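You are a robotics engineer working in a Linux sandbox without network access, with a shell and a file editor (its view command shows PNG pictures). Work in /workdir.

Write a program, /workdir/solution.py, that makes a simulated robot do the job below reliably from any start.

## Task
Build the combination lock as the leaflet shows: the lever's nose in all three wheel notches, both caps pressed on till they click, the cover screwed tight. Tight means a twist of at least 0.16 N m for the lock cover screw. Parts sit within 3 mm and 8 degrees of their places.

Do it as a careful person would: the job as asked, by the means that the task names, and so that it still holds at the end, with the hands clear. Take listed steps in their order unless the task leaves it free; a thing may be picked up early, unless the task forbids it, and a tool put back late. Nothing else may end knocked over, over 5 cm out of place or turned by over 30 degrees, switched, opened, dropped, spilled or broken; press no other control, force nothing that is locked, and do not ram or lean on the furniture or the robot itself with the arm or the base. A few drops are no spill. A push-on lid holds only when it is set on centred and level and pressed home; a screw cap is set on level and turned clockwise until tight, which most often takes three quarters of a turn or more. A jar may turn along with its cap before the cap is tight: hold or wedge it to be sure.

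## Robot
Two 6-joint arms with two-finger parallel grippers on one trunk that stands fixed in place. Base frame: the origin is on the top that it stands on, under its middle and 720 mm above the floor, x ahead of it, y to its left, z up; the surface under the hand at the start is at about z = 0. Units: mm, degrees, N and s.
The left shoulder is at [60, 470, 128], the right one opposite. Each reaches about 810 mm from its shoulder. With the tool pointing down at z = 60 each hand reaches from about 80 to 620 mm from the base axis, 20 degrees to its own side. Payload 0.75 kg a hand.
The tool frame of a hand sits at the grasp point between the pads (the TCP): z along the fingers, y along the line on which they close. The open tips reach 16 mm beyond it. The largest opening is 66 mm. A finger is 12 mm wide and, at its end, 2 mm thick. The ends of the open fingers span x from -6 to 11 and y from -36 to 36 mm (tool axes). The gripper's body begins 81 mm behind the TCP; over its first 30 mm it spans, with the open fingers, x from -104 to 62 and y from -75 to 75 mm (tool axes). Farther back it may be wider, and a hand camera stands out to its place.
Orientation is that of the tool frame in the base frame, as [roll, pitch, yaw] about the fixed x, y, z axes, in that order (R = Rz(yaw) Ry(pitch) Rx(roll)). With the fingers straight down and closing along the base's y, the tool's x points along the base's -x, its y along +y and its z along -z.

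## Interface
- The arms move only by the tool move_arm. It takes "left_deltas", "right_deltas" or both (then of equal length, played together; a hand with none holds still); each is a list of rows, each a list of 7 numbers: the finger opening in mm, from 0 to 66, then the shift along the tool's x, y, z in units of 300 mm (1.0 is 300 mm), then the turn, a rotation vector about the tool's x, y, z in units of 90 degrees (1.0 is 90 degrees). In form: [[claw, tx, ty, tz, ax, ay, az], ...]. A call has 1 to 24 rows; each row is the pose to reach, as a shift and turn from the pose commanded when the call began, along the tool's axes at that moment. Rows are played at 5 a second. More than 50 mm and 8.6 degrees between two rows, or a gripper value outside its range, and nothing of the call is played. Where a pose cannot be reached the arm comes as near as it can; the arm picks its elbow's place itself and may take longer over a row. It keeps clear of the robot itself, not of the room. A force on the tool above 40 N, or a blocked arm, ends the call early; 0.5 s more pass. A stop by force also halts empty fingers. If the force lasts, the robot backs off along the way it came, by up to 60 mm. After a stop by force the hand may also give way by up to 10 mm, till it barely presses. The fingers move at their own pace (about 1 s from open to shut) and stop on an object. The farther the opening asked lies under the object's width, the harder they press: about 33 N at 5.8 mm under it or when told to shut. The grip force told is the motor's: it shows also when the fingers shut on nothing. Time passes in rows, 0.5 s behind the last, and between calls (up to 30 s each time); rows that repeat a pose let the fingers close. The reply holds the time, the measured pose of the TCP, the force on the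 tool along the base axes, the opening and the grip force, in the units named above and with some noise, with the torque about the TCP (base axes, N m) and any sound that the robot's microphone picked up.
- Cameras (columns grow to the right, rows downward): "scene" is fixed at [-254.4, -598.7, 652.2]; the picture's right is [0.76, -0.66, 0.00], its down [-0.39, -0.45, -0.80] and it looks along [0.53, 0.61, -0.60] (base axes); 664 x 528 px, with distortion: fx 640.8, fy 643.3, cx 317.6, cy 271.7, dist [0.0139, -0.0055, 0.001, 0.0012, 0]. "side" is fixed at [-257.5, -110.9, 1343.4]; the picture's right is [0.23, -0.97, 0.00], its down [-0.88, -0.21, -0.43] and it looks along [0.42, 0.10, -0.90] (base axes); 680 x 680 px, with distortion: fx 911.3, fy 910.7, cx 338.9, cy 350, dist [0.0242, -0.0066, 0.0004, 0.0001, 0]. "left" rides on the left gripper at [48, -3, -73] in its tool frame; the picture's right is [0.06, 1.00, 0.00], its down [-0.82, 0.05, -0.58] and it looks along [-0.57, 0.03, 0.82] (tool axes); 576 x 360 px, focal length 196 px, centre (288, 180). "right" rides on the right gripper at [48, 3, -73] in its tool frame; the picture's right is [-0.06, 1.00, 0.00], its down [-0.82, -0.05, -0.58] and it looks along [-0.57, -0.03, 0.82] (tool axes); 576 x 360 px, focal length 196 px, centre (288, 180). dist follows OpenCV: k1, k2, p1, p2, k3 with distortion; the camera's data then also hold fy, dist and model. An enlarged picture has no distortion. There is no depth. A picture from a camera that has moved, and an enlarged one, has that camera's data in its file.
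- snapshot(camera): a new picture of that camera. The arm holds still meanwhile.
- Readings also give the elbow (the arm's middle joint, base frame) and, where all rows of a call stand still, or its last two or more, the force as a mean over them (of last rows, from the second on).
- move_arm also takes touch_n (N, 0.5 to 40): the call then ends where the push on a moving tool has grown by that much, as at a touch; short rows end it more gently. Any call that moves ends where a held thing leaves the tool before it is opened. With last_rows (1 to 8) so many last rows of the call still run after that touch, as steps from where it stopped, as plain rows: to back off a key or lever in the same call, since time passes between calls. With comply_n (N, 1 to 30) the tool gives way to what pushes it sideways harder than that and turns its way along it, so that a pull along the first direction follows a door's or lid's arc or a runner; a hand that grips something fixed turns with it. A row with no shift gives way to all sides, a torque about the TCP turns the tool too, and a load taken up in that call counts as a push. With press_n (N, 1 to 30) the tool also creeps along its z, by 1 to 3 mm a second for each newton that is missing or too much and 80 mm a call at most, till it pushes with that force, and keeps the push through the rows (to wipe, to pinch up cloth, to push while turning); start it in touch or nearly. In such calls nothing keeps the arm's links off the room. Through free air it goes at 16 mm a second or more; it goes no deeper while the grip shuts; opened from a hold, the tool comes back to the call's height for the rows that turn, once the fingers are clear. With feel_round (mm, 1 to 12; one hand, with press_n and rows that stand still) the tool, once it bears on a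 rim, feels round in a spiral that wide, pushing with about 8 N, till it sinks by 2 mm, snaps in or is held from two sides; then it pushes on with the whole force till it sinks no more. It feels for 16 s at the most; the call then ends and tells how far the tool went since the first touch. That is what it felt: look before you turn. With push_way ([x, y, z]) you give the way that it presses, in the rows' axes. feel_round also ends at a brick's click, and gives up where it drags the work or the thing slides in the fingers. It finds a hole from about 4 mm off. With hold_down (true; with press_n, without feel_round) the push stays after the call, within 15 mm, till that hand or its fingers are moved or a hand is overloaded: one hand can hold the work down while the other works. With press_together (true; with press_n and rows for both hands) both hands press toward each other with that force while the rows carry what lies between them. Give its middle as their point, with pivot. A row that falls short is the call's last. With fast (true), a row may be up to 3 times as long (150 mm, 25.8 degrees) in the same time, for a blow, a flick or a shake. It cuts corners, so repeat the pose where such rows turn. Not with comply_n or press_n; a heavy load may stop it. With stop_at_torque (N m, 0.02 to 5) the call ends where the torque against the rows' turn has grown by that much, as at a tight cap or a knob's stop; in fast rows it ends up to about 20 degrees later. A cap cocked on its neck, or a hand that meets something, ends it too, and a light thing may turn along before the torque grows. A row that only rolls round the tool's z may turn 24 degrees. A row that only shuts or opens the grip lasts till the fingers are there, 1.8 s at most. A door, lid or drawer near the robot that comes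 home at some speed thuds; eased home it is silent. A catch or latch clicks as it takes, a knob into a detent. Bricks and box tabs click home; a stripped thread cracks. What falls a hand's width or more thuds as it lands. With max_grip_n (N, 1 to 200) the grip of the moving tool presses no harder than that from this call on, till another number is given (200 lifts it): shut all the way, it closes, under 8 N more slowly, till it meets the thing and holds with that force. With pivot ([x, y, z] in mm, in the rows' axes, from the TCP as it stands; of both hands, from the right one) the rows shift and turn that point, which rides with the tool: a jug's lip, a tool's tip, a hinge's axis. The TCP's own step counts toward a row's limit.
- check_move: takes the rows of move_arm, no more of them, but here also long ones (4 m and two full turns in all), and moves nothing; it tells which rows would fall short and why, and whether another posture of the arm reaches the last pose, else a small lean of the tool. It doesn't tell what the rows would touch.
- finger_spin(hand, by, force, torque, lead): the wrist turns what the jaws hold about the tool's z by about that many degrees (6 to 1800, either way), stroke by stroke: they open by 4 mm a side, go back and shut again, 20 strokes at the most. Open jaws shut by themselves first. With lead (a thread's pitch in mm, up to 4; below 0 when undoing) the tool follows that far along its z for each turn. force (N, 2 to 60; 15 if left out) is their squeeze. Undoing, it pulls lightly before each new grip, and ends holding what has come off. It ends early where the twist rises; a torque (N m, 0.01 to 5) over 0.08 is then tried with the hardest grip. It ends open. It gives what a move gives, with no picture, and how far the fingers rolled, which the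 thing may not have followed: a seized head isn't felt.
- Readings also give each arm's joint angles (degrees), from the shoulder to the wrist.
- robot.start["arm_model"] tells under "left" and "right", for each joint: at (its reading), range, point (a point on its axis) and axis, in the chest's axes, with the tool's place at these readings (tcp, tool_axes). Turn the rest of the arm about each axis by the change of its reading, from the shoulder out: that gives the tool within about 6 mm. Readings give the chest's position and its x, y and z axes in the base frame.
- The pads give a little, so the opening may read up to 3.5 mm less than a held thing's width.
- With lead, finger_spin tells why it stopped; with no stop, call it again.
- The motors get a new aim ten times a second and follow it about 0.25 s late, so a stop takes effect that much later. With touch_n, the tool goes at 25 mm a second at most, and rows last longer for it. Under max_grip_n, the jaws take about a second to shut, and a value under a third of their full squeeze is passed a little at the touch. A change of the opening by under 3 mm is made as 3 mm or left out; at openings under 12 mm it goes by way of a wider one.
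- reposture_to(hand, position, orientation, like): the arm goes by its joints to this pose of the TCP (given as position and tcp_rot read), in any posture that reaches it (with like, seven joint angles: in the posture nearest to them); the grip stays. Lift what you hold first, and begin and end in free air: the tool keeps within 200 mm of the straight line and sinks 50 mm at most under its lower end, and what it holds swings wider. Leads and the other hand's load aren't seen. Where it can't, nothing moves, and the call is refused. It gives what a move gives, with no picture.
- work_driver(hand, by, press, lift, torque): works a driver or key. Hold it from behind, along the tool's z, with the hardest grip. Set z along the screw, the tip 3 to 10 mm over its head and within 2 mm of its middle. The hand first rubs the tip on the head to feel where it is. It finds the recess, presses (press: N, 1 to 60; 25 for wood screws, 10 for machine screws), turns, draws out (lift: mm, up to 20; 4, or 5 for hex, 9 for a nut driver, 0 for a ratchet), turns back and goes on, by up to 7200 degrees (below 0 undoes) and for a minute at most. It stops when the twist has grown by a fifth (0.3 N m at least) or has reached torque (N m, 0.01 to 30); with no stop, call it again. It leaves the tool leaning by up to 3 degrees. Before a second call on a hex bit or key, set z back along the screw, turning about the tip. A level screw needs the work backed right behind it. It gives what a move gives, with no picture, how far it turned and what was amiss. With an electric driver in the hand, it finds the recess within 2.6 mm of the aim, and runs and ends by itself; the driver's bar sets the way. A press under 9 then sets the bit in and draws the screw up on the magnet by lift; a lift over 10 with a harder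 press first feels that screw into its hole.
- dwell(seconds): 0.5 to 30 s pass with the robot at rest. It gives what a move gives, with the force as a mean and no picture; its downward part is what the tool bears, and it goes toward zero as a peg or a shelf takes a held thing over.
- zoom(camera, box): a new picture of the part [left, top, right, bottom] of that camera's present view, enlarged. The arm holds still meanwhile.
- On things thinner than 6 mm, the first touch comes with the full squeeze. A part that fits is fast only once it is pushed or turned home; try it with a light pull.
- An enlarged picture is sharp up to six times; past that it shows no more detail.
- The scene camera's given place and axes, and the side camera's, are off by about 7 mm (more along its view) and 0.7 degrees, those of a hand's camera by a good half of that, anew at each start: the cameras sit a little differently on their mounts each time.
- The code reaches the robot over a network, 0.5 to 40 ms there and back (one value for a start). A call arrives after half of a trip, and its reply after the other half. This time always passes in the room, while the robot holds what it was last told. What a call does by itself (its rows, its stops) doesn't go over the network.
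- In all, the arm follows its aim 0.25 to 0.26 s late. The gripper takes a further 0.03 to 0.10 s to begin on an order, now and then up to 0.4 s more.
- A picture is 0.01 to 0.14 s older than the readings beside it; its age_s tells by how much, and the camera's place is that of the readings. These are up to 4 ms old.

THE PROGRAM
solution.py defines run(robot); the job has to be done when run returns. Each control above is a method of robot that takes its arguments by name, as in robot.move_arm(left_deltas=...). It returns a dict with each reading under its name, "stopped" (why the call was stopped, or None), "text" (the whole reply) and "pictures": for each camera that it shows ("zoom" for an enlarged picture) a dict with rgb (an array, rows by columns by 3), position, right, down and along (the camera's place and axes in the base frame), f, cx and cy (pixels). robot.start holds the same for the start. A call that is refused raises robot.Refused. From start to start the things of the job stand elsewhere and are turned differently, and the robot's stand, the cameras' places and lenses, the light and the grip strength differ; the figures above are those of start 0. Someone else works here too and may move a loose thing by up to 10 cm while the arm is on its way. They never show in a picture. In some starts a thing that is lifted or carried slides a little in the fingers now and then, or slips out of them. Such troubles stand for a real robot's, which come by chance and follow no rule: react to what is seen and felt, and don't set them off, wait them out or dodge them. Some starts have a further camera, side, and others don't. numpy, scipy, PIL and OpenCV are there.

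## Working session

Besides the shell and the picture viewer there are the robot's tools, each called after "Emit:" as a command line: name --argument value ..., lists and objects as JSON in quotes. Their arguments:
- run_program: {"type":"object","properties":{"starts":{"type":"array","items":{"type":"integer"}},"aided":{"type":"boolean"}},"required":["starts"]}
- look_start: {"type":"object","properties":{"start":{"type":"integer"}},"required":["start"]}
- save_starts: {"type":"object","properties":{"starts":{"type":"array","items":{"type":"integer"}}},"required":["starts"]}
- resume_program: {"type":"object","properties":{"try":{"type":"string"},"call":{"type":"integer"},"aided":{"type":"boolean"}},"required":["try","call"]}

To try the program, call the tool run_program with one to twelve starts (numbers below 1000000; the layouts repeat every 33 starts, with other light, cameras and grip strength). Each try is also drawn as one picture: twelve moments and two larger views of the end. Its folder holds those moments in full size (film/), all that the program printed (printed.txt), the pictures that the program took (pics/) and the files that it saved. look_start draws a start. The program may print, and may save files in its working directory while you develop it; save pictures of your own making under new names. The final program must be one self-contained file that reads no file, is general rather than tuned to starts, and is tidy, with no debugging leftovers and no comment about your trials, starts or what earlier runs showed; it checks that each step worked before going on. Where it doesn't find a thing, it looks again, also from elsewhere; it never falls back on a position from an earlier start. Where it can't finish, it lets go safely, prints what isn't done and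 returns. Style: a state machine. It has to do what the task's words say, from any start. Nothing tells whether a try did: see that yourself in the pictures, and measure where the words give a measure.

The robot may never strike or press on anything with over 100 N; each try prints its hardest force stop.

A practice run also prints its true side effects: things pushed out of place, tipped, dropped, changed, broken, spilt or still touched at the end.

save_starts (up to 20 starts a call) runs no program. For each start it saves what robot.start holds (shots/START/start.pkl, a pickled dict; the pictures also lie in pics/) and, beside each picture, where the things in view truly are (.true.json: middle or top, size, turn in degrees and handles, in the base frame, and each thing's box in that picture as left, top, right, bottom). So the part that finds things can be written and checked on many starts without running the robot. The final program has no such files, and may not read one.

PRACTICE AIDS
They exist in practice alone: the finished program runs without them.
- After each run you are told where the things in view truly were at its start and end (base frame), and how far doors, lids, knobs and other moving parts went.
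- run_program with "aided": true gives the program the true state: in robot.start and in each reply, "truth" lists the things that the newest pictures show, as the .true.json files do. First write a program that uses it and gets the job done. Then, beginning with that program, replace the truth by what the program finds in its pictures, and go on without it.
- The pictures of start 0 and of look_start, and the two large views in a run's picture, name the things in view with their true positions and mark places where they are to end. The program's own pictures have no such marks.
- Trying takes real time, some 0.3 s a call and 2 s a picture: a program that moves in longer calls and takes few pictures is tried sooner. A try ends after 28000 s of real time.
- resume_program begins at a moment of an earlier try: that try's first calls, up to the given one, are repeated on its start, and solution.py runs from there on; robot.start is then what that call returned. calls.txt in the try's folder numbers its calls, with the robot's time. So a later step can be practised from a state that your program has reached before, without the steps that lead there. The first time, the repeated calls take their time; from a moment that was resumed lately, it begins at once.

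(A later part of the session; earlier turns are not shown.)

```bash
cd /workdir; cat src/70_bench.py
```

```text
# ---------------------------------------------------------------- the survey of the bench

SURVEY_ROWS = {'left': (80, 230, 380, 540), 'right': (-40, -180, -310)}
SURVEY_COLUMNS = (90, 270, 450), (130, 340, 490)
SURVEY_BOX = np.array([0.25, 0, 0.75, 0.5])     # the part of the picture above the fingers
BENCH_LOW, BENCH_HIGH = (-0.11, -0.16, -0.75), (0.13, 0.16, 0.5)
HOLLOW_KINDS, PEGGED_KINDS = (post_cap, lever_cap, plunger), (wheel, spacer, disc)
LEANS = [rot(Z, way) @ rot(Y, lean) @ rot(Z, -way) for lean, step in ((18, 60), (36, 36)) for way in range(0, 360, step)]
PEG_SHOULDER, BACK_ROW, REACH, TALLEST, WALL = 18.0, 440, 600, 104.0, 1000.0


def survey_postures(arm, lap):
    """Joints from which a hand's camera sees the bench from many sides; each lap gives other ones."""
    rows = SURVEY_ROWS[arm.side]
    spots = [(x, y) for columns, order in zip(SURVEY_COLUMNS, (rows, rows[::-1]))
             for row, y in enumerate(order) for x in columns[::1 - 2 * (row % 2)]]
    for k, spot in enumerate(spots, 31 * lap):
        tools, way, slant = camera_poses(arm, spot, 320)
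        joints = np.nan_to_num(arm.inverse(tools), nan=999)
        hand = apply(tools, hand_points(WIDE_OPEN)[::3])
        safe = (np.all((joints > JOINT_LOW) & (joints < JOINT_HIGH), -1) & (arm.frames(joints)[0][:, Y, 3] < 490)
                & np.all((hand > (20, -600, 140)) & (hand < (560, 490, 600)), (1, 2))
                & (norm(tools[:, :2, 3], axis=1) > 175) & (norm(hand[..., :2], axis=-1).min(1) > 70))
        cost = (abs(joints[:, 5] - 130 * np.sin(0.9 * k)) / 30 + abs(wrap(way - 137.5 * k)) / 60
                + abs(slant - (24 if k % 3 else 10)) / 10)
        if safe.any():
            yield joints[np.argmin(np.where(safe, cost, np.inf))]


def parking(arm):
    return shift(380, -370 * arm.sign, 230) @ rot(Z, 25 * arm.sign) @ DOWN


def silhouette(view, things, grow):
    """The pixels that (shape, pose) pairs cover."""
    mask = np.zeros(view.size[::-1], np.uint8)
    for shape, pose in things:
        for solid in shape.solids:
            pixels, depth = view.project(apply(pose, solid))
            if depth.min() > 10:
                cv2.fillConvexPoly(mask, cv2.convexHull(np.rint(pixels).astype(np.int32)), 1)
    return cv2.dilate(mask, np.ones((2 * grow + 1, 2 * grow + 1)))


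def open_pixels(view):
    return 1 - silhouette(view, [view.fingers], 3)


def mosaic(views, height):
    """The median of all views laid onto the map at a height; NaN where under two see it."""
    layers = np.full((*MAP_SHAPE, 3, len(views)), 255, np.uint8)
    count = np.zeros(MAP_SHAPE, int)
    for k, view in enumerate(views):
        laid = view.from_above(np.dstack([view.rgb, 255 * open_pixels(view)]), MAP_CORNER, CELL, MAP_SHAPE, height)
        seen = laid[..., 3] == 255
        layers[seen, :, k] = laid[seen, :3]
        count += seen
    layers.sort(kind='stable')
    middle = [np.take_along_axis(layers, index[..., None, None], 3)[..., 0] for index in ((count - 1) // 2, count // 2)]
    return np.where(count[..., None] >= 2, np.mean(middle, 0, np.float32), np.nan)


def tint(rgb, white):
    red, green, blue = np.moveaxis(np.log((rgb + 4) / (white + 4), dtype=np.float32), -1, 0)
    return np.stack([red - green, blue - green, green], -1)


def like_bench(tints):
    return np.all((tints > BENCH_LOW) & (tints < BENCH_HIGH), -1)


def bar(reach, turn):
    ends = np.rint(reach * (1 + np.outer((-1, 1), rot(Z, turn)[:2, X]))).astype(int).tolist()
    return cv2.line(np.zeros((2 * reach + 1, 2 * reach + 1), np.uint8), *ends, 1)


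@lru_cache(maxsize=48)
def edge_maps(view, level):
    """The strength of edges in a picture, 0 to 255, for eight directions of their normal."""
    right, down = (cv2.Sobel(log_picture(view, level), -1, *order, scale=0.25) for order in ((1, 0), (0, 1)))
    turns = rot(Z, 22.5 * np.arange(8))[:, :2, X].tolist()
    return np.array([255 * edge_strength(cos * right + sin * down, cos * down - sin * right)
                     for cos, sin in turns], np.uint8)


def best_views(views, point, others, count):
    """The nearest views that show a point."""
    def shows(view):
        return view.inside(view.project(point)[0], 6) and not any(
            shape.hides(apply(inv(pose), [point]), apply(inv(pose), view.eye), 0)[0]
            for shape, pose in [*others, view.fingers])
    return sorted(filter(shows, views), key=lambda view: norm(view.eye - point) / view.focal)[:count]


def search(shape, attitudes, spot, floors, views, others):
    """For each attitude of a shape, the pose near a spot in which its edges match the views best."""
    span, trials = shape.grain * np.arange(-6, 7), []
    for levels, attitude in product(np.split(floors, np.flatnonzero(np.diff((floors + 1) // 22)) + 1), attitudes):
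        offsets, pose = np.transpose(grid(span, span, levels - levels.mean())), shift(*spot, levels.mean()) @ attitude
        middle, total, count = apply(pose, shape.middle), np.zeros(len(offsets)), 0
        for view in views:
            _, pixels, normals, scale = seen_edges(shape, pose, view, others)
            if len(pixels) > 6:
                level = int(np.clip(np.log2(shape.grain * scale.mean()), 0, 4))
                maps, few = edge_maps(view, level), slice(None, None, len(pixels) // 80 + 1)
                moved = pixels[few, None] + view.project(middle + offsets)[0] - view.project(middle)[0]
                column, row = np.clip(np.rint(moved / 2 ** level), 0, np.array(maps.shape[:0:-1]) - 1).astype(int).T
                total += maps[np.rint(heading(normals[few]) / 22.5).astype(int) % 8, row, column].sum(1) / 255
                count += len(moved)
        trials.append(Fit(shift(*offsets[total.argmax()]) @ pose, total.max() / (count + 20), count))
    trials.sort(key=lambda trial: -trial.score)
    starts = []
    for trial in trials:
        if trial.score > max(0.8 * trials[0].score, 0.2) and len(starts) < 4 and all(
                norm(pose_step(inv(pose) @ trial.pose) / [8, 8, 8, 20, 20, 20]) > 1 for pose in starts):
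            starts.append(trial.pose)
    return starts


def merit(part, found, views, others, white):
    """The score of a fit, lessened if what it covers has another hue than the part."""
    shape = part.shape
    if not found.score or shape.radius > 60:
        return found.score
    points = apply(found.pose, shape.middle + 0.75 * (shape.skin - shape.middle))
    colours = [sample(view.rgb, view.project(points)[0])
               for view in best_views(views, apply(found.pose, shape.middle), others, 7) or views]
    hue = np.median(tint(np.vstack(colours).astype(np.float32), white), 0)[:2]
    note('    hue', part.name, hue, round(found.score, 2)) if len(views) < 4 else None #dev
    return found.score * np.exp(-(max(norm(hue - part.colour[:2]) - 0.2, 0) / 0.12) ** 2)


def lettering(pose, views):
    """How much of the cover's yellow lettering shows where it should be."""
    points = apply(pose, np.transpose(grid(range(28, 50), range(8, 16), [62])))
    colours = [sample(log_picture(view, 0), view.project(points)[0]) for view in views
               if view.inside(view.project(points)[0]).all()]
    return np.median([np.std(colour[:, 0] - colour[:, 1]) for colour in colours] or [0])


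def hollowness(shape, pose, views, others):
    """Above zero if a part's bore shows where it should be, below zero if it shows at the other end."""
    around = np.c_[rot(Z, np.arange(0, 360, 30))[:, :2, X], np.zeros(12)]
    votes = [0.0]
    for view, (height, sign) in product(views, ((-0.6, 1), (2 * shape.middle[Z] + 0.6, -1))):
        centre = apply(pose, (0, 0, height))
        facing = -sign * pose[:3, Z] @ unit(view.eye - centre)
        if facing > 0.3 and best_views([view], centre, others, 1):
            bore, rim = (np.median(sample(log_picture(view, 0), view.project(
                apply(pose, share * shape.breadth * around + (0, 0, height)))[0]).max(-1)) for share in (0.12, 0.39))
            votes.append(sign * facing * (rim - bore - 0.35))
    return sum(votes)


def find_notch(pose, view, others):
    """A wheel's pose, turned to where its notch shows best."""
    def clarity(turned):
        _, pixels, normals, scale = seen_edges(NOTCH, turned, view, others)
        return find_edges(view, pixels, normals, np.hypot(0.6 * scale, 0.8))[1].mean() if len(pixels) > 12 else 0

    turned = max(pose @ rot(Z, np.arange(0, 360, 3)), key=clarity)
    return turned if clarity(turned) > 1.25 * clarity(pose) > 0 else pose


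def examine(kind, spot, floor, views, others, leans=()):
    """The best pose of a thing near a spot, on a floor given as a height map.

    Where the floor is uneven the thing may lean; `leans` are the turns from which that is tried anywhere.
    """
    shape = kind.shape
    under, around = (np.unique(floor[map_cells(spot + np.transpose(grid(span, span)))]) - 0.3
                     for span in ((-8, 8), shape.radius * np.linspace(-1, 1, 7)))
    if kind in PEGGED_KINDS and under.max() > 0:
        under = np.union1d(under, PEG_SHOULDER - 0.3)
    middle = np.r_[spot, under.max() + apply(kind.rests[0], shape.middle)[Z] + 2]
    others = [(other, pose) for other, pose in others
              if norm(apply(pose, other.middle) - middle) < other.radius + shape.radius + 40]
    views = best_views(views, middle, others, 7)

    def refine(pose, reach, tilt=0.1, lift=0.7):
        found = fit(shape, pose, views, (reach, reach, lift, tilt, tilt, 8), reach, others=others)
        return found if found.seen > 60 else Fit(pose)

    def best(fits):
        return max(fits, key=lambda found: found.score, default=Fit(None))

    attitudes = kind.attitudes(min(15, 120 * shape.grain / shape.radius))
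    found = best(refine(pose, 1.2 * shape.grain) for pose in search(shape, attitudes, spot, under, views, others))
    if len(views) < 2 or not (found.score or leans):
        return Fit(None)
    if len(around) > 1 and found.score < 0.65 or leans and found.score < 0.45:
        attitudes = [kind.grounded(lean @ attitude) for lean in leans for attitude in attitudes]
        starts = search(shape, attitudes, spot, np.arange(around[0], under[-1] + 6, 4), views, others)
        leaning = best(refine(refine(pose, 3.5, 12, 4).pose, 2.0, 8, 3) for pose in [found.pose] * bool(found.score) + starts)
        if leaning.score > found.score + 0.05:
            found = leaning
    if found.score and kind is cover:
        return refine(max((found.pose, found.pose @ rot(Z, 180)), key=lambda pose: lettering(pose, views)), 3)
    if found.score and kind in HOLLOW_KINDS and abs(found.pose[Z, Z]) > 0.9 and hollowness(shape, found.pose, views, others) < 0:
        return refine(found.pose @ shape.flip, 1.0)
    return found


class Survey:
    """Pictures of the whole bench, and what can be found in them."""

    def __init__(self, views):
        self.views, self.examined, self.mosaics = views, {}, {}
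        near = mosaic(views, 5)[map_cells(np.transpose(grid(range(30, 480, 6), range(-250, 450, 6))))]
        hues = tint(near, np.ones(3))[:, :2]
        self.white = np.median(near[norm(hues - np.nanmedian(hues, 0), axis=1) < 0.1], 0)

    def tints(self, height):
        """The map's colours at a height; zero where they are not known."""
        if height not in self.mosaics:
            self.mosaics[height] = np.nan_to_num(tint(mosaic(self.views, height), self.white))
        return self.mosaics[height]

    def verdicts(self, view, known):
        """For each pixel, as three masks, whether it shows the bench top, a known thing or something else."""
        colour = tint(cv2.GaussianBlur(view.rgb, (0, 0), 1.5).astype(np.float32), self.white)
        bench = cv2.erode(like_bench(colour).astype(np.uint8), np.ones((3, 3)))
        thing = silhouette(view, known, 2)
        return np.dstack([bench & ~thing, thing, ~bench & ~thing]) & open_pixels(view)[..., None]

    def votes(self, masks, level):
        laid = [view.from_above(mask, MAP_CORNER, CELL, MAP_SHAPE, level) for view, mask in zip(self.views, masks)]
        return np.moveaxis(sum(laid), -1, 0)

    @cached_property
    def leaflet(self):
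        """A height map of the leaflet, which leans back from its white lower margin."""
        white = np.clip(self.tints(5)[..., 2], 0, 0.8) * (norm(self.tints(5)[..., :2], axis=-1) < 0.2)
        x, y, turn = grid(range(BACK_ROW, 620, 4), range(-200, 500, 15), np.arange(-9, 10, 1.5))
        poses, margin = shift(x, y) @ rot(Z, turn), np.transpose(grid([4], range(-210, 211, 14), [0]))
        on, before = (white[map_cells(apply(poses, margin - (back, 0, 0)))].mean(1) for back in (0, 9))
        return draw_solids([(LEAFLET, poses[np.argmax(2 * on - before)])])

    def obstacles(self, known):
        """A height map of what stands on the bench besides the known things: all that no view sees through.

        The bench's left edge is taken for a wall.
        """
        masks = [self.verdicts(view, known) for view in self.views]
        bench, thing, other = self.votes(masks, 0)
        labels = ndimage.label(reshaped((bench + thing > 0) & (other <= 2 * bench), cv2.MORPH_OPEN, 4, 4))[0]
        taken = (labels != np.bincount(labels[labels > 0]).argmax()) & (footprints(known, 6) == 0)
        solid = reshaped(taken, cv2.MORPH_OPEN, 32, 32)
        for view, mask in zip(self.views, masks):
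            mask[..., 0] &= cv2.warpPerspective(1 - solid, view.homography(MAP_CORNER, CELL, 0), view.size)
        height = np.full(MAP_SHAPE, TALLEST, np.float32)
        for level in (90, 75, 62, 50, 35, 20):
            bench, _, other = self.votes(masks, level)
            height[(reshaped((bench >= 2) | (bench > other), cv2.MORPH_OPEN, 8, 8) > 0) & (height > level)] = level
        height = np.where(self.leaflet > 0, self.leaflet, solid * cv2.dilate(solid * height, np.ones((9, 9))))
        (near, far), (left, _) = map_cells(np.array([[220, 420], [BACK_ROW, 420]]))
        height[:, left + int(np.median(np.c_[solid[near:far, left:], np.ones(far - near)].argmax(1))):] = WALL
        return height

    def blobs(self, part, heights, taken, known):
        """Spots where a patch of the part's colour and size has plain or known surroundings, and how clear each is."""
        half, reach, response = part.shape.breadth / 2 / CELL, int(1.2 * part.shape.radius / CELL) + 4, 0
        for height in heights:
            unlike = np.minimum(50 * norm((self.tints(height) - part.colour) * (3, 3, 1), axis=-1) + 10, 255)
            unlike = cv2.GaussianBlur(unlike.astype(np.float32), (0, 0), 0.3 * half)
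            around = np.min([cv2.morphologyEx(unlike, cv2.MORPH_CLOSE, bar(reach, turn)) for turn in range(0, 180, 30)], 0)
            response = np.maximum(response, 1 - unlike / around)
        plain = (like_bench(self.tints(5)) & self.tints(5).any(-1) | known).astype(np.float32)
        inner, outer = (cv2.boxFilter(plain, -1, (size, size), normalize=False) for size in (2 * reach + 1, 2 * reach + 21))
        response = response * ((outer - inner) / ((2 * reach + 21) ** 2 - (2 * reach + 1) ** 2)) ** 2
        peaks = np.argwhere((response == ndimage.maximum_filter(response, int(2 * half))) & (response > 0.04) & ~taken)
        for peak in sorted(map(tuple, peaks), key=lambda peak: -response[peak]):
            if not taken[peak]:
                labels = ndimage.label(response >= 0.5 * response[peak])[0]
                blob = labels == labels[peak]
                taken = taken | blob
                yield MAP_CORNER + CELL * np.argwhere(blob).mean(0), response[peak]

    def find(self, part, floors, others, barred=0, heights=(5, 15, 24)):
        """Look for a part on the bench or on `floors`; sets its pose, if one fits, and adds to its leads."""
        floor = draw_solids(floors)
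        beside = [(shape, pose) for shape, pose in others if not any(pose is place for _, place in floors)]
        taken = footprints([robot_body(), *beside], 3) + barred > 0
        taken[:map_cells(np.zeros(2))[X]] = taken[map_cells(np.full(2, REACH))[X]:] = True
        known = (footprints(others + floors, 10) > 0) | (part.shape.radius > 50)
        best, leads = 0.22, []
        self.log = [] #dev
        for spot, clarity in islice(self.blobs(part, (60,) if part.kind is cover else heights, taken, known), 10):
            key = part.kind, *np.rint(spot), len(floors)
            if key not in self.examined:
                self.examined[key] = examine(part.kind, spot, floor, self.views, others)
            found = self.examined[key]
            score = merit(part, found, self.views, others, self.white)
            self.log.append((spot, clarity, score, found.pose)) #dev
            leads.append((score + clarity, spot))
            if score > best and not taken[map_cells(apply(found.pose, part.shape.middle))]:
                best, part.pose = score, found.pose
            if best > (0.42 if part.kind is screw else 0.5):
                break
        part.leads += [spot for promise, spot in sorted(leads, key=lambda lead: -lead[0])[:4] if promise > 0.3]
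        note('FOUND', part.name, [(*s.round().astype(int).tolist(), round(float(l), 2), round(float(c), 2)) for s, l, c, p in self.log], None if part.pose is None else pose_step(part.pose)) #dev


class Bench:
    """What is known of the things on the bench."""

    def __init__(self):
        self.lock, self.driver = Part('lock base', base, BRONZE), Part('screwdriver', driver, RED)
        self.board, self.tray = Part('board', board, WOOD), Part('tray', tray, WOOD)
        self.parts, self.pegs = leaflet(), []
        self.obstacles = np.zeros(MAP_SHAPE, np.float32)
        self.white = None   # the colour of the bench top

    @property
    def floors(self):
        return placed([self.board, self.tray]) + self.pegs

    @property
    def assembly(self):
        return placed([self.lock, *(part for part in self.parts if part.fitted)])

    @property
    def loose(self):
        return [part for part in (self.driver, *self.parts) if not part.fitted]

    def others(self, but=None):
        return self.assembly + placed([part for part in self.loose if part is not but])

    def space(self, but=None, trim=0):
        """The room for moving one part; near it the generous outline of obstacles can be trimmed."""
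        obstacles = self.obstacles
        if trim:
            trimmed = cv2.erode(obstacles, np.ones((int(2 * trim / CELL) | 1,) * 2))
            obstacles = np.where(footprints(placed([but]), 110), trimmed, obstacles)
        return Space(obstacles, self.floors + self.others(but))

    def place_lock(self, pose):
        self.lock.pose = pose
        for part in self.parts:
            if part.fitted:
                part.pose = pose @ part.seat

    def confirm(self, thing, views, least=0.42):
        """Keep a thing's pose, corrected, only if the views show it there."""
        if thing.pose is not None:
            others = self.others(thing)
            views = best_views(views, thing.middle, [], 8)
            found = fit(thing.shape, thing.pose, views, (3, 3, 0.7, 0.1, 0.1, 2), 3, others=others)
            thing.pose = found.pose if merit(thing, found, views, others, self.white) > least else None

    def take_stock(self, survey, wanted=None):
        """Find all things, the broadest first, and map what else stands about.

        Once the work has begun and a part is `wanted`, strays are also sought on top of other things.
        """
        self.white = survey.white
        self.confirm(self.lock, survey.views, 0.3)
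        if self.lock.pose is None:
            survey.find(self.lock, [], [], survey.leaflet)
        if self.lock.pose is None:
            raise Trouble('the lock base is not to be seen')
        self.place_lock(self.lock.pose)
        for thing in self.board, self.tray, *self.loose:
            self.confirm(thing, survey.views)
            thing.leads = []
        for floor in self.board, self.tray:
            if floor.pose is None:
                survey.find(floor, [], self.assembly + self.floors, survey.leaflet)

        def missing():
            return sorted((part for part in self.loose if part.pose is None), key=lambda part: -part.shape.breadth)

        for part in missing():
            if part.shape.breadth > 30:
                survey.find(part, self.floors, self.others(), survey.leaflet)
        self.obstacles = np.maximum(survey.obstacles(self.floors + self.others()),
                                    draw_solids([(NEIGHBOURS, self.lock.pose)]))
        for part in missing():
            if part.shape.breadth <= 30:
                survey.find(part, self.floors, self.others(), self.obstacles)
        if wanted:
            self.confirm(wanted, survey.views)
        for part in missing() if wanted else ():
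            twins = placed([twin for twin in self.loose if (twin.kind, twin.colour) == (part.kind, part.colour)])
            survey.find(part, self.floors + self.others(), self.others(), survey.leaflet + footprints(twins, 3), (28, 45, 90))
        self.pegs = self.pegs or [(PEG, shift(*part.middle[:2])) for part in self.loose
                                  if part.kind in PEGGED_KINDS and part.pose is not None]

    def identify(self, part, spot, views):
        """Tell from near views whether a part lies at a spot, and how."""
        for other in self.loose:
            if other.pose is not None and norm(other.middle[:2] - spot) < 12:
                other.leads.insert(0, other.middle[:2])
                self.confirm(other, views, 1 if (other.kind, other.colour) == (part.kind, part.colour) else 0.42)
        others = self.others()
        found = examine(part.kind, spot, draw_solids(self.floors + others), views, others, LEANS)
        note('CLOSER', part.name, spot.round(), len(views), round(found.score, 2), found.pose is not None and pose_step(found.pose)) #dev
        if merit(part, found, views, others, self.white) > 0.42:
            part.pose = found.pose
            self.obstacles[footprints(placed([part]), part.shape.breadth / 5) > 0] = 0
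        return part.pose is not None


def placed(things):
    return [(thing.shape, thing.pose) for thing in things if thing.pose is not None]
```

```bash
cd /workdir; cat src/75_handling.py; cat dev/ctx.py
```

```text
# ---------------------------------------------------------------- motions and sightings that the states share

LOW_WAYS, HIGH_WAYS = (0, 70, 110, 150, 190, 230, 270, 310), (130, 190, 230, 70, 0)
WIGGLES = [(3, 0, 0), (-3, 0, 0), (0, 1.5, 0), (0, -1.5, 0), (0, 0, 1.5), (0, 0, -1.5),
           (6, 0, 0), (-6, 0, 0), (0, 0, 0)]
STAR = np.vstack([np.eye(3), -np.eye(3)])


def look(arm, shape, pose, margin):
    """A picture that is enlarged round a thing."""
    return take_view(arm, (apply(pose, shape.corners)[:, None] + margin * STAR).reshape(-1, 3))


def likeliest(fits):
    """The first of some fits, unless another is clearly better."""
    return max(fits, key=lambda found: found.score + 0.03 * (found is fits[0]))


class Handling:
    """The arms, the bench and the part in hand."""

    def __init__(self, robot):
        self.link = Link(robot)
        self.arms = Arm(self.link, 'left'), Arm(self.link, 'right')
        self.bench = Bench()
        self.space = self.bench.space()
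        self.part = self.move = None
        self.gripped = self.held = None     # the part's pose on the tool, as taken and as last seen
        self.seat = None                    # its place in the lock, turned the way it is held
        self.nudge = np.zeros(2)

    @property
    def arm(self):
        return self.move.arm

    @property
    def lock(self):
        return self.bench.lock.pose

    @property
    def others(self):
        return self.bench.others(self.part)

    def partner(self, arm):
        return self.arms[arm is self.arms[0]]

    def travel(self, arm, T, load=None):
        """Take the hand, and the points of what it holds, to a pose by a clear way."""
        if not arm.in_step:
            arm.regain_step()
        if load is None:
            path = self.space.route(arm, T, hand_points(arm.opening), HIGH_WAYS)
        else:
            path = self.space.route(arm, T, np.vstack([hand_points(self.move.width), load]), LOW_WAYS)
        arm.trim = np.zeros(6)
        if not arm.follow((path[:1], 25), (path[1:-1], 40), (path[-1:], 18)):
            raise Trouble('the arm was stopped on its way')

    def park(self, arm):
        if norm(arm.pose[:3, 3] - parking(arm)[:3, 3]) > 30:
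            self.travel(arm, parking(arm))

    def hover(self, arm, T, opening):
        arm.opening = opening
        self.travel(arm, shift(z=14) @ T)
        arm.land(T, 1.0, tries=1)

    def rise(self, arm, height):
        T = arm.forward(arm.aim)
        if not arm.go(arm.forward(raised(arm, T, T[Z, 3] + height)), 12):
            raise Trouble('the arm was stopped while rising')

    def holding(self):
        return self.held is not None and self.arm.read('grip_width') > 2

    def check_hold(self):
        if not self.holding():
            raise Trouble(f'the {self.part.name} is not in the fingers')

    def carry(self, goal):
        self.travel(self.arm, goal @ inv(self.held), apply(self.held, self.part.shape.skin))
        self.check_hold()

    def let_go(self):
        self.held = None
        self.arm.grip(jaw_opening(self.move.width))
        self.rise(self.arm, HOVER)

    def feel_down(self):
        """Lower what is held until it rests on something."""
        arm = self.arm
        lowest = apply(arm.pose @ self.held, self.part.shape.corners)[:, Z].min()
        for _ in range(int(lowest / 5) + 1):
            if not arm.go(shift(z=-5) @ arm.forward(arm.aim), 5) or (arm.pose - arm.forward(arm.aim))[Z, 3] > 5:
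                break

    def stations(self):
        return self.space.stations(self.part.kind, placed([self.bench.tray]))

    def least_lift(self, T, most):
        """How little above a pose the fingers have room to open."""
        lifts = np.arange(0, most + 0.1, 0.5)
        free = np.isfinite(self.space.crowding(shift(z=lifts - 0.8) @ T, hand_points(jaw_opening(self.move.width))))
        return lifts[free.argmax()] if free.any() else most

    def sight_lock(self, *views):
        """Correct the lock's place by a picture from where the hand is."""
        lid = next((part for part in self.bench.parts if part.kind is cover and part.fitted), None)
        shape, place, lift = (COVER, lid.seat, 0.05) if lid else (BASE, np.eye(4), 2)
        views = [look(self.arm, shape, self.lock @ place, 0), *views]
        others = self.others + placed([self.part])
        found = likeliest([fit(shape, self.lock @ place, views, (reach, reach, lift, 0.002, 0.002, 0.6), reach,
                               others=others, slack=0.05) for reach in (2, 6)])
        if found.seen > 100:
            if found.score < 0.3:
                raise Trouble('the lock is not where it was')
            self.bench.place_lock(found.pose @ inv(place))

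    def sight_held(self):
        """Measure how the part sits in the fingers, where it may have slid down, and where the lock is."""
        part = self.part
        part.pose = self.arm.pose @ self.held
        view = look(self.arm, part.shape, part.pose, 10)
        view.gap = self.move.width + 2
        if part.kind is not cover:
            self.sight_lock(view)
        fits = [fit(part.shape, shift(z=-slid) @ view.tool @ self.gripped, [view], (1.0, 0.15, 0.6, 0.3, 1.5, 1.5), 1.5,
                    axes=view.tool) for slid in ((0,) if part.kind is screw else (0, 3, 6))]
        found = likeliest(fits)
        if found.score < 0.4:
            found = likeliest([found, fit(part.shape, found.pose, [view], (2, 1.5, 0.6, 1, 3, 4), 3, axes=view.tool)])
        note('  HELD', pose_step(inv(view.tool) @ found.pose @ inv(self.gripped)), [round(f.score, 2) for f in fits]) #dev
        if found.score < 0.25:
            raise Trouble(f'the {part.name} sits askew in the fingers')
        self.held = inv(view.tool) @ found.pose

    def sight_seated(self):
        """The pose of the part where it was let go in the lock, and its height over the seat."""
        part = self.part
        part.pose = self.lock @ self.seat
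        view = look(self.arm, part.shape, part.pose, 10)
        if part.kind is not cover:
            self.sight_lock(view)
        seat = self.lock @ self.seat
        fits = [fit(part.shape, shift(z=high) @ seat, [view], (0.4, 0.4, 2, 1.5, 1.5, 4), 2.0, others=self.others)
                for high in (0, 4, 8)]
        found = likeliest(fits)
        note('SEATED', part.name, pose_step(inv(seat) @ found.pose), [round(f.score, 2) for f in fits]) #dev
        if found.score < 0.3:
            raise Trouble(f'the {part.name} is not in the lock')
        part.pose = found.pose
        return view, part.middle[Z] - apply(seat, part.shape.middle)[Z]

    def home(self, height=0.0):
        """The tool's pose with the held part over its seat."""
        return shift(*self.nudge, height) @ self.lock @ self.seat @ inv(self.held)

    def height(self):
        """How far the held part is above its seat."""
        return (self.arm.pose @ self.held - self.lock @ self.seat)[Z, 3]

    def lower(self, height, beyond=0.0):
        """Lower the held part, aiming up to `beyond` deeper if it lags; tells whether it went along."""
        for deeper in np.arange(0, beyond + 1, 4):
            moved = self.arm.go(self.home(height - deeper), 3)
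            note('  push', round(height, 1), int(deeper), self.arm.pose[:3, 3] - self.home(height)[:3, 3], self.arm.read('wrist_force'), self.arm.read('grip_width')) #dev
            self.check_hold()
            if not moved or self.height() < height + 3:
                return moved
        return False

    def wiggle(self, beyond):
        """Turn and shift the part a little while it is pushed down; tells whether it came free."""
        axis, stuck = self.lock @ self.seat, self.height()
        for turn, x, y in WIGGLES:
            self.arm.go(axis @ shift(x, y) @ rot(Z, turn) @ inv(axis) @ self.home(stuck - 3 - beyond), 2)
            note('  wiggle', turn, x, y, round(self.height() - stuck, 1), self.arm.read('wrist_force')) #dev
            if self.height() < stuck - 2.5:
                return True
        return False

    def sight_driver(self, *views):
        """Measure how the screwdriver sits in the fingers; it may have slid along its axis or sagged."""
        views = [look(self.arm, DRIVER, self.arm.pose @ self.held, 10), *views]
        for view in views:
            view.gap = self.move.width + 2
        tool = views[0].tool
        pose = tool @ self.held
        found = likeliest([fit(DRIVER, pose @ shift(z=slid), views, (3, 1, 3, 1.5, 3, 1), 4, axes=tool, slack=0.05)
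                           for slid in (0, -6, 6, 12, 18)])
        self.part.pose = fit(DRIVER, found.pose, views, (2, 1, 2, 1.5, 2, 1), 1, axes=tool, slack=0.05).pose
        note('  driver in hand', pose_step(inv(pose) @ self.part.pose), round(found.score, 2)) #dev
        self.held = inv(tool) @ self.part.pose

    def take_over(self, move, back):
        """Let the other hand take the screwdriver, coming at it along its fingers from `back` away."""
        giver, taker = self.arm, move.arm
        self.sight_driver()
        self.space = self.bench.space()
        self.hover(taker, self.part.pose @ move.grip @ shift(z=-back), jaw_opening(move.width) + 4)
        pose = giver.pose @ self.held
        fingers = finger_shape(round(giver.read('grip_width'), 1)), giver.pose
        found = fit(DRIVER, pose, [look(taker, DRIVER, pose, 10)], (2, 2, 1, 1.5, 1.5, 0.01), 4, axes=pose, others=[fingers])
        note('  in giver', pose_step(inv(pose) @ found.pose), round(found.score, 2)) #dev
        grasp = found.pose @ move.grip
        reached = taker.go(grasp @ shift(z=-back), 8) and taker.go(grasp @ shift(z=-25), 8)
        taker.learn_trim(1.0)
        if not (reached and taker.go(grasp, 5) and 17 < taker.grip(0) < 36):
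            taker.grip(jaw_opening(move.width) + 4)
            taker.go(grasp @ shift(z=-back), 8)
            raise Trouble('the second hand did not get hold of the screwdriver')
        giver.grip(jaw_opening(self.move.width) + 4)
        self.move, self.held, self.gripped = move, inv(move.grip), inv(move.grip)
        giver.go(giver.forward(giver.aim) @ shift(z=-100), 12)
        self.park(giver)
        self.space = self.bench.space(self.part)
        self.check_hold()

    def driving_pose(self, head):
        """The screwdriver's pose on a screw head, as upright as the arm can hold it, the wrist wound back."""
        arm = self.arm
        for lean in np.arange(0, 15, 1.0):
            poses = shift(*head) @ rot(Z, heading(head - arm.shoulder)) @ rot(Y, -lean) @ rot(Z, np.arange(0, 360, 10))
            wound = abs(np.nan_to_num(arm.inverse(poses @ inv(self.held))[:, 5], nan=999) + 140 * arm.sign)
            pose = poses[wound.argmin()]
            if np.isfinite(self.space.posture_cost(arm, shift(z=np.array([0, 24])) @ pose @ inv(self.held))).all():
                return pose
        raise Trouble('a screw is out of reach for the screwdriver')


"""replay context of a dev run: R = Run('028_start3'); R.job(call), R.view(job, call), R.lines(regex)"""
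from dev.off import *
import core, gzip, re
class _U(pickle.Unpickler):
    def persistent_load(s, k): return vars(core).get(k)
    def find_class(s, m, n): return getattr(core, n) if not m.startswith(('numpy', 'collections', 'builtins')) else super().find_class(m, n)
class Run:
    def __init__(s, run):
        s.d = d = '/workdir/runs/' + run; s.L = L = pickle.load(open(d + '/log.pkl', 'rb'))
        fs = sorted((f for f in glob.glob(d + '/pics/*.png') if '/000_' not in f), key=lambda f: int(os.path.basename(f).split('_')[0]))
        s.files = dict(zip([i for i, l in enumerate(L) if l[0] in ('snapshot', 'zoom')], fs))
        s.states = sorted(int(f.split('_')[-1][:-4]) for f in glob.glob(d + '/state_*.pkl'))
        s.notes = [(int(l[1:l.index(']')]), l[l.index(']') + 1:].strip()) for l in open(d + '/notes.txt') if re.match(r'\[\d+\]', l)]
    def lines(s, pat): return [(n, l) for n, l in s.notes if re.search(pat, l)]
    def job(s, call):
        n = max(k for k in s.states if k <= call)
        with gzip.open(f'{s.d}/state_{n}.pkl') as f: job = _U(f).load()[0]
        for a in job.arms:
            if not hasattr(a, 'stand'): a.stand = shift(*a.shoulder)
        job.link.reading = s.reading(call); return job
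    def reading(s, call): return next(r for n, kw, r in s.L[call::-1] if 'left_position' in r)
    def view(s, job, call):
        n, kw, r = s.L[call]; job.link.reading = s.reading(call)
        p = dict(list(r['pictures'].values())[0]); p['rgb'] = cv2.imread(s.files[call])[..., ::-1].copy()
        return View(job.arms[kw['camera'] == 'right'], p)
def overlay(v, things, others=()):
    im = np.clip(v.rgb[..., ::-1] * min(2., 110 / np.median(v.rgb)), 0, 255).astype('uint8').copy()
    for shape, pose in things:
        for p in seen_edges(shape, pose, v, others)[1]: cv2.circle(im, tuple((p * 16).astype(int)), 10, (0, 255, 0), -1, cv2.LINE_AA, 4)
    return im
def survey_views(R, k=0):
    """calibrated views of the k-th survey of a run (cached)"""
    ends = [n for n, l in R.notes if l.startswith('CAL')]; begins = [n for n, l in R.notes if l.startswith('== survey')]
    end = ends[k]; begin = max(b for b in begins if b < end)
    job = R.job(min(s for s in R.states if s >= end)) if any(s >= end for s in R.states) else R.job(end)
    path = f'/tmp/sv_{os.path.basename(R.d)}_{k}.pkl'; calls = [i for i in range(begin, end + 1) if R.L[i][0] == 'zoom']
    if k and R.L[begin][0] == 'zoom': calls = calls[1:]
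    if os.path.exists(path):
        arms, cors = pickle.load(open(path, 'rb'))
        for a, d in zip(job.arms, arms): a.offset, a.mount, a.stand = d
        views = [R.view(job, i) for i in calls]
        for v, c in zip(views, cors): v.correction = c; v.update()
    else:
        for a in job.arms: a.mount = a.told_mount
        views = [R.view(job, i) for i in calls]; calibrate(job.arms, views)
        pickle.dump(([(a.offset, a.mount, a.stand) for a in job.arms], [v.correction for v in views]), open(path, 'wb'))
    return job, views
```

```bash
cd /workdir; cat src/60_space.py
```

```text
# ---------------------------------------------------------------- free space and planning in it

CELL, MAP_CORNER, MAP_SHAPE = 1.5, np.array([-150.0, -570.0]), (560, 880)
LEVELS = np.r_[0:30:2, 30:102:3, 102:200:12, 230, 600]
HOVER, MOVE_COST = 45.0, 3.0
BEST_UPWARD = np.array([0.12, 0, -1])   # in tool axes: a slight lean puts the camera more nearly overhead


def map_cells(points):
    cells = np.clip(np.rint((points[..., :2] - MAP_CORNER) / CELL), 0, np.subtract(MAP_SHAPE, 1)).astype(int)
    return cells[..., 0], cells[..., 1]


def draw_solids(things):
    """A height map of (shape, pose) pairs."""
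    height = np.zeros(MAP_SHAPE, np.float32)
    solids = [apply(pose, solid) for shape, pose in things for solid in shape.solids]
    for solid in sorted(solids, key=lambda corners: corners[:, Z].max()):
        outline = cv2.convexHull(np.rint(16 * (solid[:, 1::-1] - MAP_CORNER[::-1]) / CELL).astype(np.int32))
        cv2.fillConvexPoly(height, outline, float(solid[:, Z].max()), shift=4)
    return height


def reshaped(mask, operation, deep, wide):
    """A mask on the map, opened, closed or grown with an oval of this size."""
    oval = cv2.getStructuringElement(cv2.MORPH_ELLIPSE, (int(wide / CELL) | 1, int(deep / CELL) | 1))
    return cv2.morphologyEx(mask.astype(np.uint8), operation, oval)


def footprints(things, grow):
    return reshaped(draw_solids(things) > 0, cv2.MORPH_DILATE, 2 * grow + 1, 2 * grow + 1)


def robot_body():
    """The room that the robot keeps free round its mast and shoulders."""
    shape = Shape(50.0)
    for radius, top in ((56, 70), (38, 110), (20, 590)):
        shape.lathe((radius, 0), (radius, top))
    for side, (radius, top) in product((-1, 1), ((118, 80), (88, 130), (50, 190))):
        shape.lathe((radius, 0), (radius, top), at=(60, 470 * side))
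    return shape, np.eye(4)


def lattice(near, far, counts):
    """Points that fill the block between two four-cornered sections."""
    u, v, w = (t[:, None] for t in grid(*[np.linspace(0, 1, count) for count in counts]))
    a, b, c, d = near[:, None] * (1 - w) + far[:, None] * w
    return (a * (1 - u) + b * u) * (1 - v) + (d * (1 - u) + c * u) * v


@lru_cache(maxsize=None)
def hand_points(opening):
    blocks = []
    for side in (-1, 1):
        tip, knuckle, root, _ = finger_corners(opening, side)
        blocks += [lattice(tip, knuckle, (4, 2, 10)), lattice(knuckle, root, (5, 3, 4))]
    for spans in HOUSING:
        blocks.append(np.transpose(grid(*[np.linspace(a, b, int((b - a) / 22) + 2) for a, b in spans])))
    return np.vstack(blocks)


class Space:
    """Where things stand, as heights and as the room to the side at each level."""

    def __init__(self, obstacles, things):
        self.height = np.maximum(obstacles, draw_solids([robot_body(), *things]))
        self.shunned = []   # tool poses near which something went wrong
        self.rooms = np.array([(4 * CELL * np.minimum(cv2.distanceTransform(
            (self.height <= level).astype(np.uint8), cv2.DIST_L2, 5), 42)).astype(np.uint8) for level in LEVELS])

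    def room(self, points, below=0.0):
        """How far points, lowered by `below`, are from the nearest thing beside them."""
        cells, z = map_cells(points), points[..., Z] - below
        level = np.minimum(np.searchsorted(LEVELS, z), len(LEVELS) - 1)
        return np.where(z >= self.height[cells], self.rooms[level, *cells] / 4, 0)

    def crowding(self, tools, points, margin=0.0):
        """0 where points that ride with the tool have ample room, up to 1 where little; inf where they hit."""
        back = np.maximum(FINGER_TIP - points[:, Z], 0)
        spare = self.room(apply(tools, points), 0.3 + 0.05 * back + margin) - (0.5 + 0.05 * back + margin)
        tight = (1 - spare / (4 + 0.08 * back)).max(-1, initial=0)
        return np.where(tight < 1, tight ** 2, np.inf)

    def posture_cost(self, arm, tools):
        """How awkward tool poses are for an arm; inf where it cannot take them."""
        joints = np.nan_to_num(arm.inverse(tools), nan=999)
        slack = np.minimum(joints - JOINT_LOW, JOINT_HIGH - joints)
        cost = (2 * np.clip(1 - slack / 30, 0, 1) ** 2 + (joints * [0, 0, 0, 1 / 120, 0, 1 / 250]) ** 2).sum(-1)
        elbow_room = self.room(arm.frames(joints)[0][..., :3, 3])
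        return np.where((slack > 0).all(-1) & (elbow_room > 40), cost, np.inf)

    def hand_cost(self, arm, tools, openings):
        """The cost of bringing an open hand down to each of some tool poses."""
        cost = np.maximum(self.posture_cost(arm, tools), self.posture_cost(arm, shift(z=HOVER + 15) @ tools))
        for opening in set(openings):
            rows = np.flatnonzero((openings == opening) & np.isfinite(cost))
            for chunk in np.array_split(rows, len(rows) // 500 + 1):
                cost[chunk] += 4 * self.crowding(tools[chunk], hand_points(opening))
        for pose in self.shunned:
            probes = apply(tools, 20 * np.eye(3)) - apply(pose, 20 * np.eye(3))
            cost += 2 * np.exp(-(probes ** 2).sum((1, 2)) / 300)
        return cost

    def clearings(self, count, keep_off):
        """Level, open spots between the arms where a part can be set down."""
        x, y = grid(np.arange(90, 400, 10), np.arange(-160, 260, 10))
        cells = map_cells(np.c_[x, y])
        spots = np.c_[x, y, self.height[cells]]
        level = (ndimage.minimum_filter(self.height, 41)[cells] > spots[:, Z] - 1) & (spots[:, Z] < 15)
        level &= footprints(keep_off, 25)[cells] == 0
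        room = np.minimum(self.room(spots, -2), 60) + 0.5 * self.room(spots, -40)
        worth = np.where(level & (self.room(spots, -2) > 28), room - 0.3 * norm(spots[:, :2] - (130, 10), axis=1), -1e9)
        chosen = []
        while len(chosen) < count and worth.max() > -1e9:
            chosen.append(spots[worth.argmax()])
            worth[norm(spots - chosen[-1], axis=1) < 50] = -1e9
        return chosen

    def bears(self, shape, pose):
        """Whether a thing has a level floor under it and some room round it."""
        points = apply(pose, shape.skin)
        points[:, Z] = points[:, Z].min() + 2
        return np.ptp(self.height[map_cells(points)]) < 1 and self.room(points).min() > 8

    def stations(self, kind, keep_off):
        """Poses in which a part can be let go over a clearing."""
        poses = [shift(*spot + 1.5 * UP) @ rest for spot in self.clearings(4, keep_off)
                 for rest in kind.attitudes(30, kind.topples)]
        return [pose for pose in poses if self.bears(kind.shape, pose)]

    def vantages(self, arm, point):
        """Tool poses from which the hand's camera sees a point from near by and from up to three sides."""
        tools, way, slant = camera_poses(arm, point, 180)
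        cost = self.hand_cost(arm, tools, np.full(len(tools), WIDE_OPEN)) + abs(slant - 25) / 8
        chosen = []
        while len(chosen) < 3 and np.isfinite(cost.min()):
            best = cost.argmin()
            chosen.append(tools[best])
            cost[abs(wrap(way - way[best])) < 80] = np.inf
        return chosen

    def route(self, arm, T, points, heights):
        """Waypoints to a pose, at the first of some heights that keeps the points of hand and load clear."""
        goal = arm.inverse(T)
        ends = arm.forward(np.array([arm.aim, goal]))
        probes = np.vstack([np.zeros(3), points[points[:, Z] > -10][::12]])
        middle = arm.inverse(shift(300, -150 * arm.sign, 220) @ DOWN)
        for margin, via, height in product((14, 4), ([], [middle]), heights):
            first, last = (raised(arm, end, height) for end in ends)
            path = np.array([arm.aim, first, *via, last, goal])
            if np.isnan(path).any():
                continue
            tools = arm.forward(arm.between(path, 15))
            away = norm((apply(tools, probes)[:, None] - apply(ends, probes))[..., :2], axis=-1).max(2).min(1)
            tools, margins = tools[away > 6], np.minimum(margin, 0.4 * (away[away > 6, None] - 6))
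            if np.isfinite(self.crowding(tools, points, margins) + self.posture_cost(arm, tools)).all():
                return path[1:]
        raise Trouble('there is no clear way')


def camera_poses(arm, point, distance):
    """Tool poses that show a point above the fingers, with the side and the slant from which each looks."""
    yaw, way, slant = grid(np.arange(0, 360, 15), np.arange(0, 360, 30), (8, 18, 28))
    looks = rot(Z, way) @ rot(Y, slant) @ rot(Z, yaw - way) @ DOWN @ shift(z=-distance) @ rot(Y, 10)
    return shift(*point) @ looks @ shift(*-arm.mount[:3, 3]), way, slant


def raised(arm, T, height):
    """Joints for a pose lifted to at least `height`, drawn in if the arm is too short."""
    if T[Z, 3] >= height:
        return arm.inverse(T)
    T = shift(z=height - T[Z, 3]) @ T
    wrist = apply(T, (0, 0, -HAND_LENGTH)) - arm.shoulder
    excess = max(norm(wrist[:2]) - np.sqrt(595 ** 2 - wrist[Z] ** 2), 0)
    return arm.inverse(shift(*-excess * unit(wrist[:2])) @ T)


def jaw_opening(width):
    return np.minimum(np.ceil(width + 10), WIDE_OPEN)


@dataclass
class Move:
    """One pick and place: the part's pose at both ends and the tool's pose on the part."""
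    arm: Arm
    start: np.ndarray
    goal: np.ndarray
    grip: np.ndarray
    width: float
    final: bool = False
    cost: float = 0.0


def grip_costs(space, arm, kind, poses, tilt_scale):
    """For each pose of a part and each grip the least cost, and the spin of the part that gives it."""
    turned = poses[:, None] @ kind.spins
    upward = np.einsum('psi,gij->psgj', turned[..., Z, :3], kind.grips[:, :3, :3])
    tilt, roll = angle_between(upward, -UP), 90 - angle_between(upward, np.eye(3)[Y])
    least_roll = abs(roll).min((1, 2), keepdims=True)
    pose, spin, grip = index = np.nonzero((tilt < 58) & (abs(roll) < least_roll + 8))
    cost = np.full(tilt.shape, np.inf)
    cost[index] = (space.hand_cost(arm, turned[pose, spin] @ kind.grips[grip], jaw_opening(kind.widths[grip]))
                   + (angle_between(upward[index], BEST_UPWARD) / tilt_scale) ** 2 + (roll[index] / 15) ** 2
                   + kind.costs[grip])
    return cost.min(1), cost.argmin(1)


def plan_retreat(space, move, kind, stations):
    """Where to set down a part that is in hand: on a clearing, else where it came from."""
    poses = np.array([move.start, *(station @ spin for station in stations for spin in kind.spins)])
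    tools = poses @ move.grip
    cost = (angle_between(tools[:, :3, Z], -UP) / 35) ** 2
    rows = np.flatnonzero((cost < 2.7) & (abs(tools[:, Z, Y]) < 0.3))
    cost = cost[rows] + space.hand_cost(move.arm, tools[rows], np.full(len(rows), jaw_opening(move.width)))
    cost[rows == 0] += 4 * MOVE_COST
    return poses[rows[cost.argmin()]] if np.isfinite(cost).any() else move.start


def plan_move(space, arms, finishers, kind, pose, seat, awkward, stations):
    """The first move of the cheapest chain that takes a part to its seat, by way of `stations` if need be.

    A part that lies awkwardly is better set down first.
    """
    poses = np.array([pose, *stations, seat])
    tables = []
    for arm in arms:
        loose, seated = grip_costs(space, arm, kind, poses[:-1], 35), grip_costs(space, arm, kind, poses[-1:], 14)
        tables.append([np.vstack(pair) for pair in zip(loose, seated)])
    cost, spin = map(np.array, zip(*tables))
    for a, arm in enumerate(arms):     # the farther an arm stretches, the less finely it moves
        cost[a, -1] += (norm((seat[:3, 3] - arm.shoulder)[:2]) / 500) ** 4 if arm in finishers else np.inf
    to_go = np.r_[np.full(len(poses) - 1, np.inf), 0]
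    fees = MOVE_COST * np.array([1 + 3 * kind.leans(station) for station in stations])
    for _ in range(4):
        onward = cost + to_go[:, None]
        to_go[1:-1] = fees + (cost + onward.min(1, keepdims=True)).min((0, 2))[1:-1]
    onward[:, -1] += 4 * MOVE_COST * awkward
    total = MOVE_COST + cost[:, :1] + onward
    a, goal, g = np.unravel_index(total.argmin(), total.shape)
    return Move(arms[a], poses[0] @ kind.spins[spin[a, 0, g]], poses[goal] @ kind.spins[spin[a, goal, g]],
                kind.grips[g], kind.widths[g], goal == len(poses) - 1, total[a, goal, g])
```

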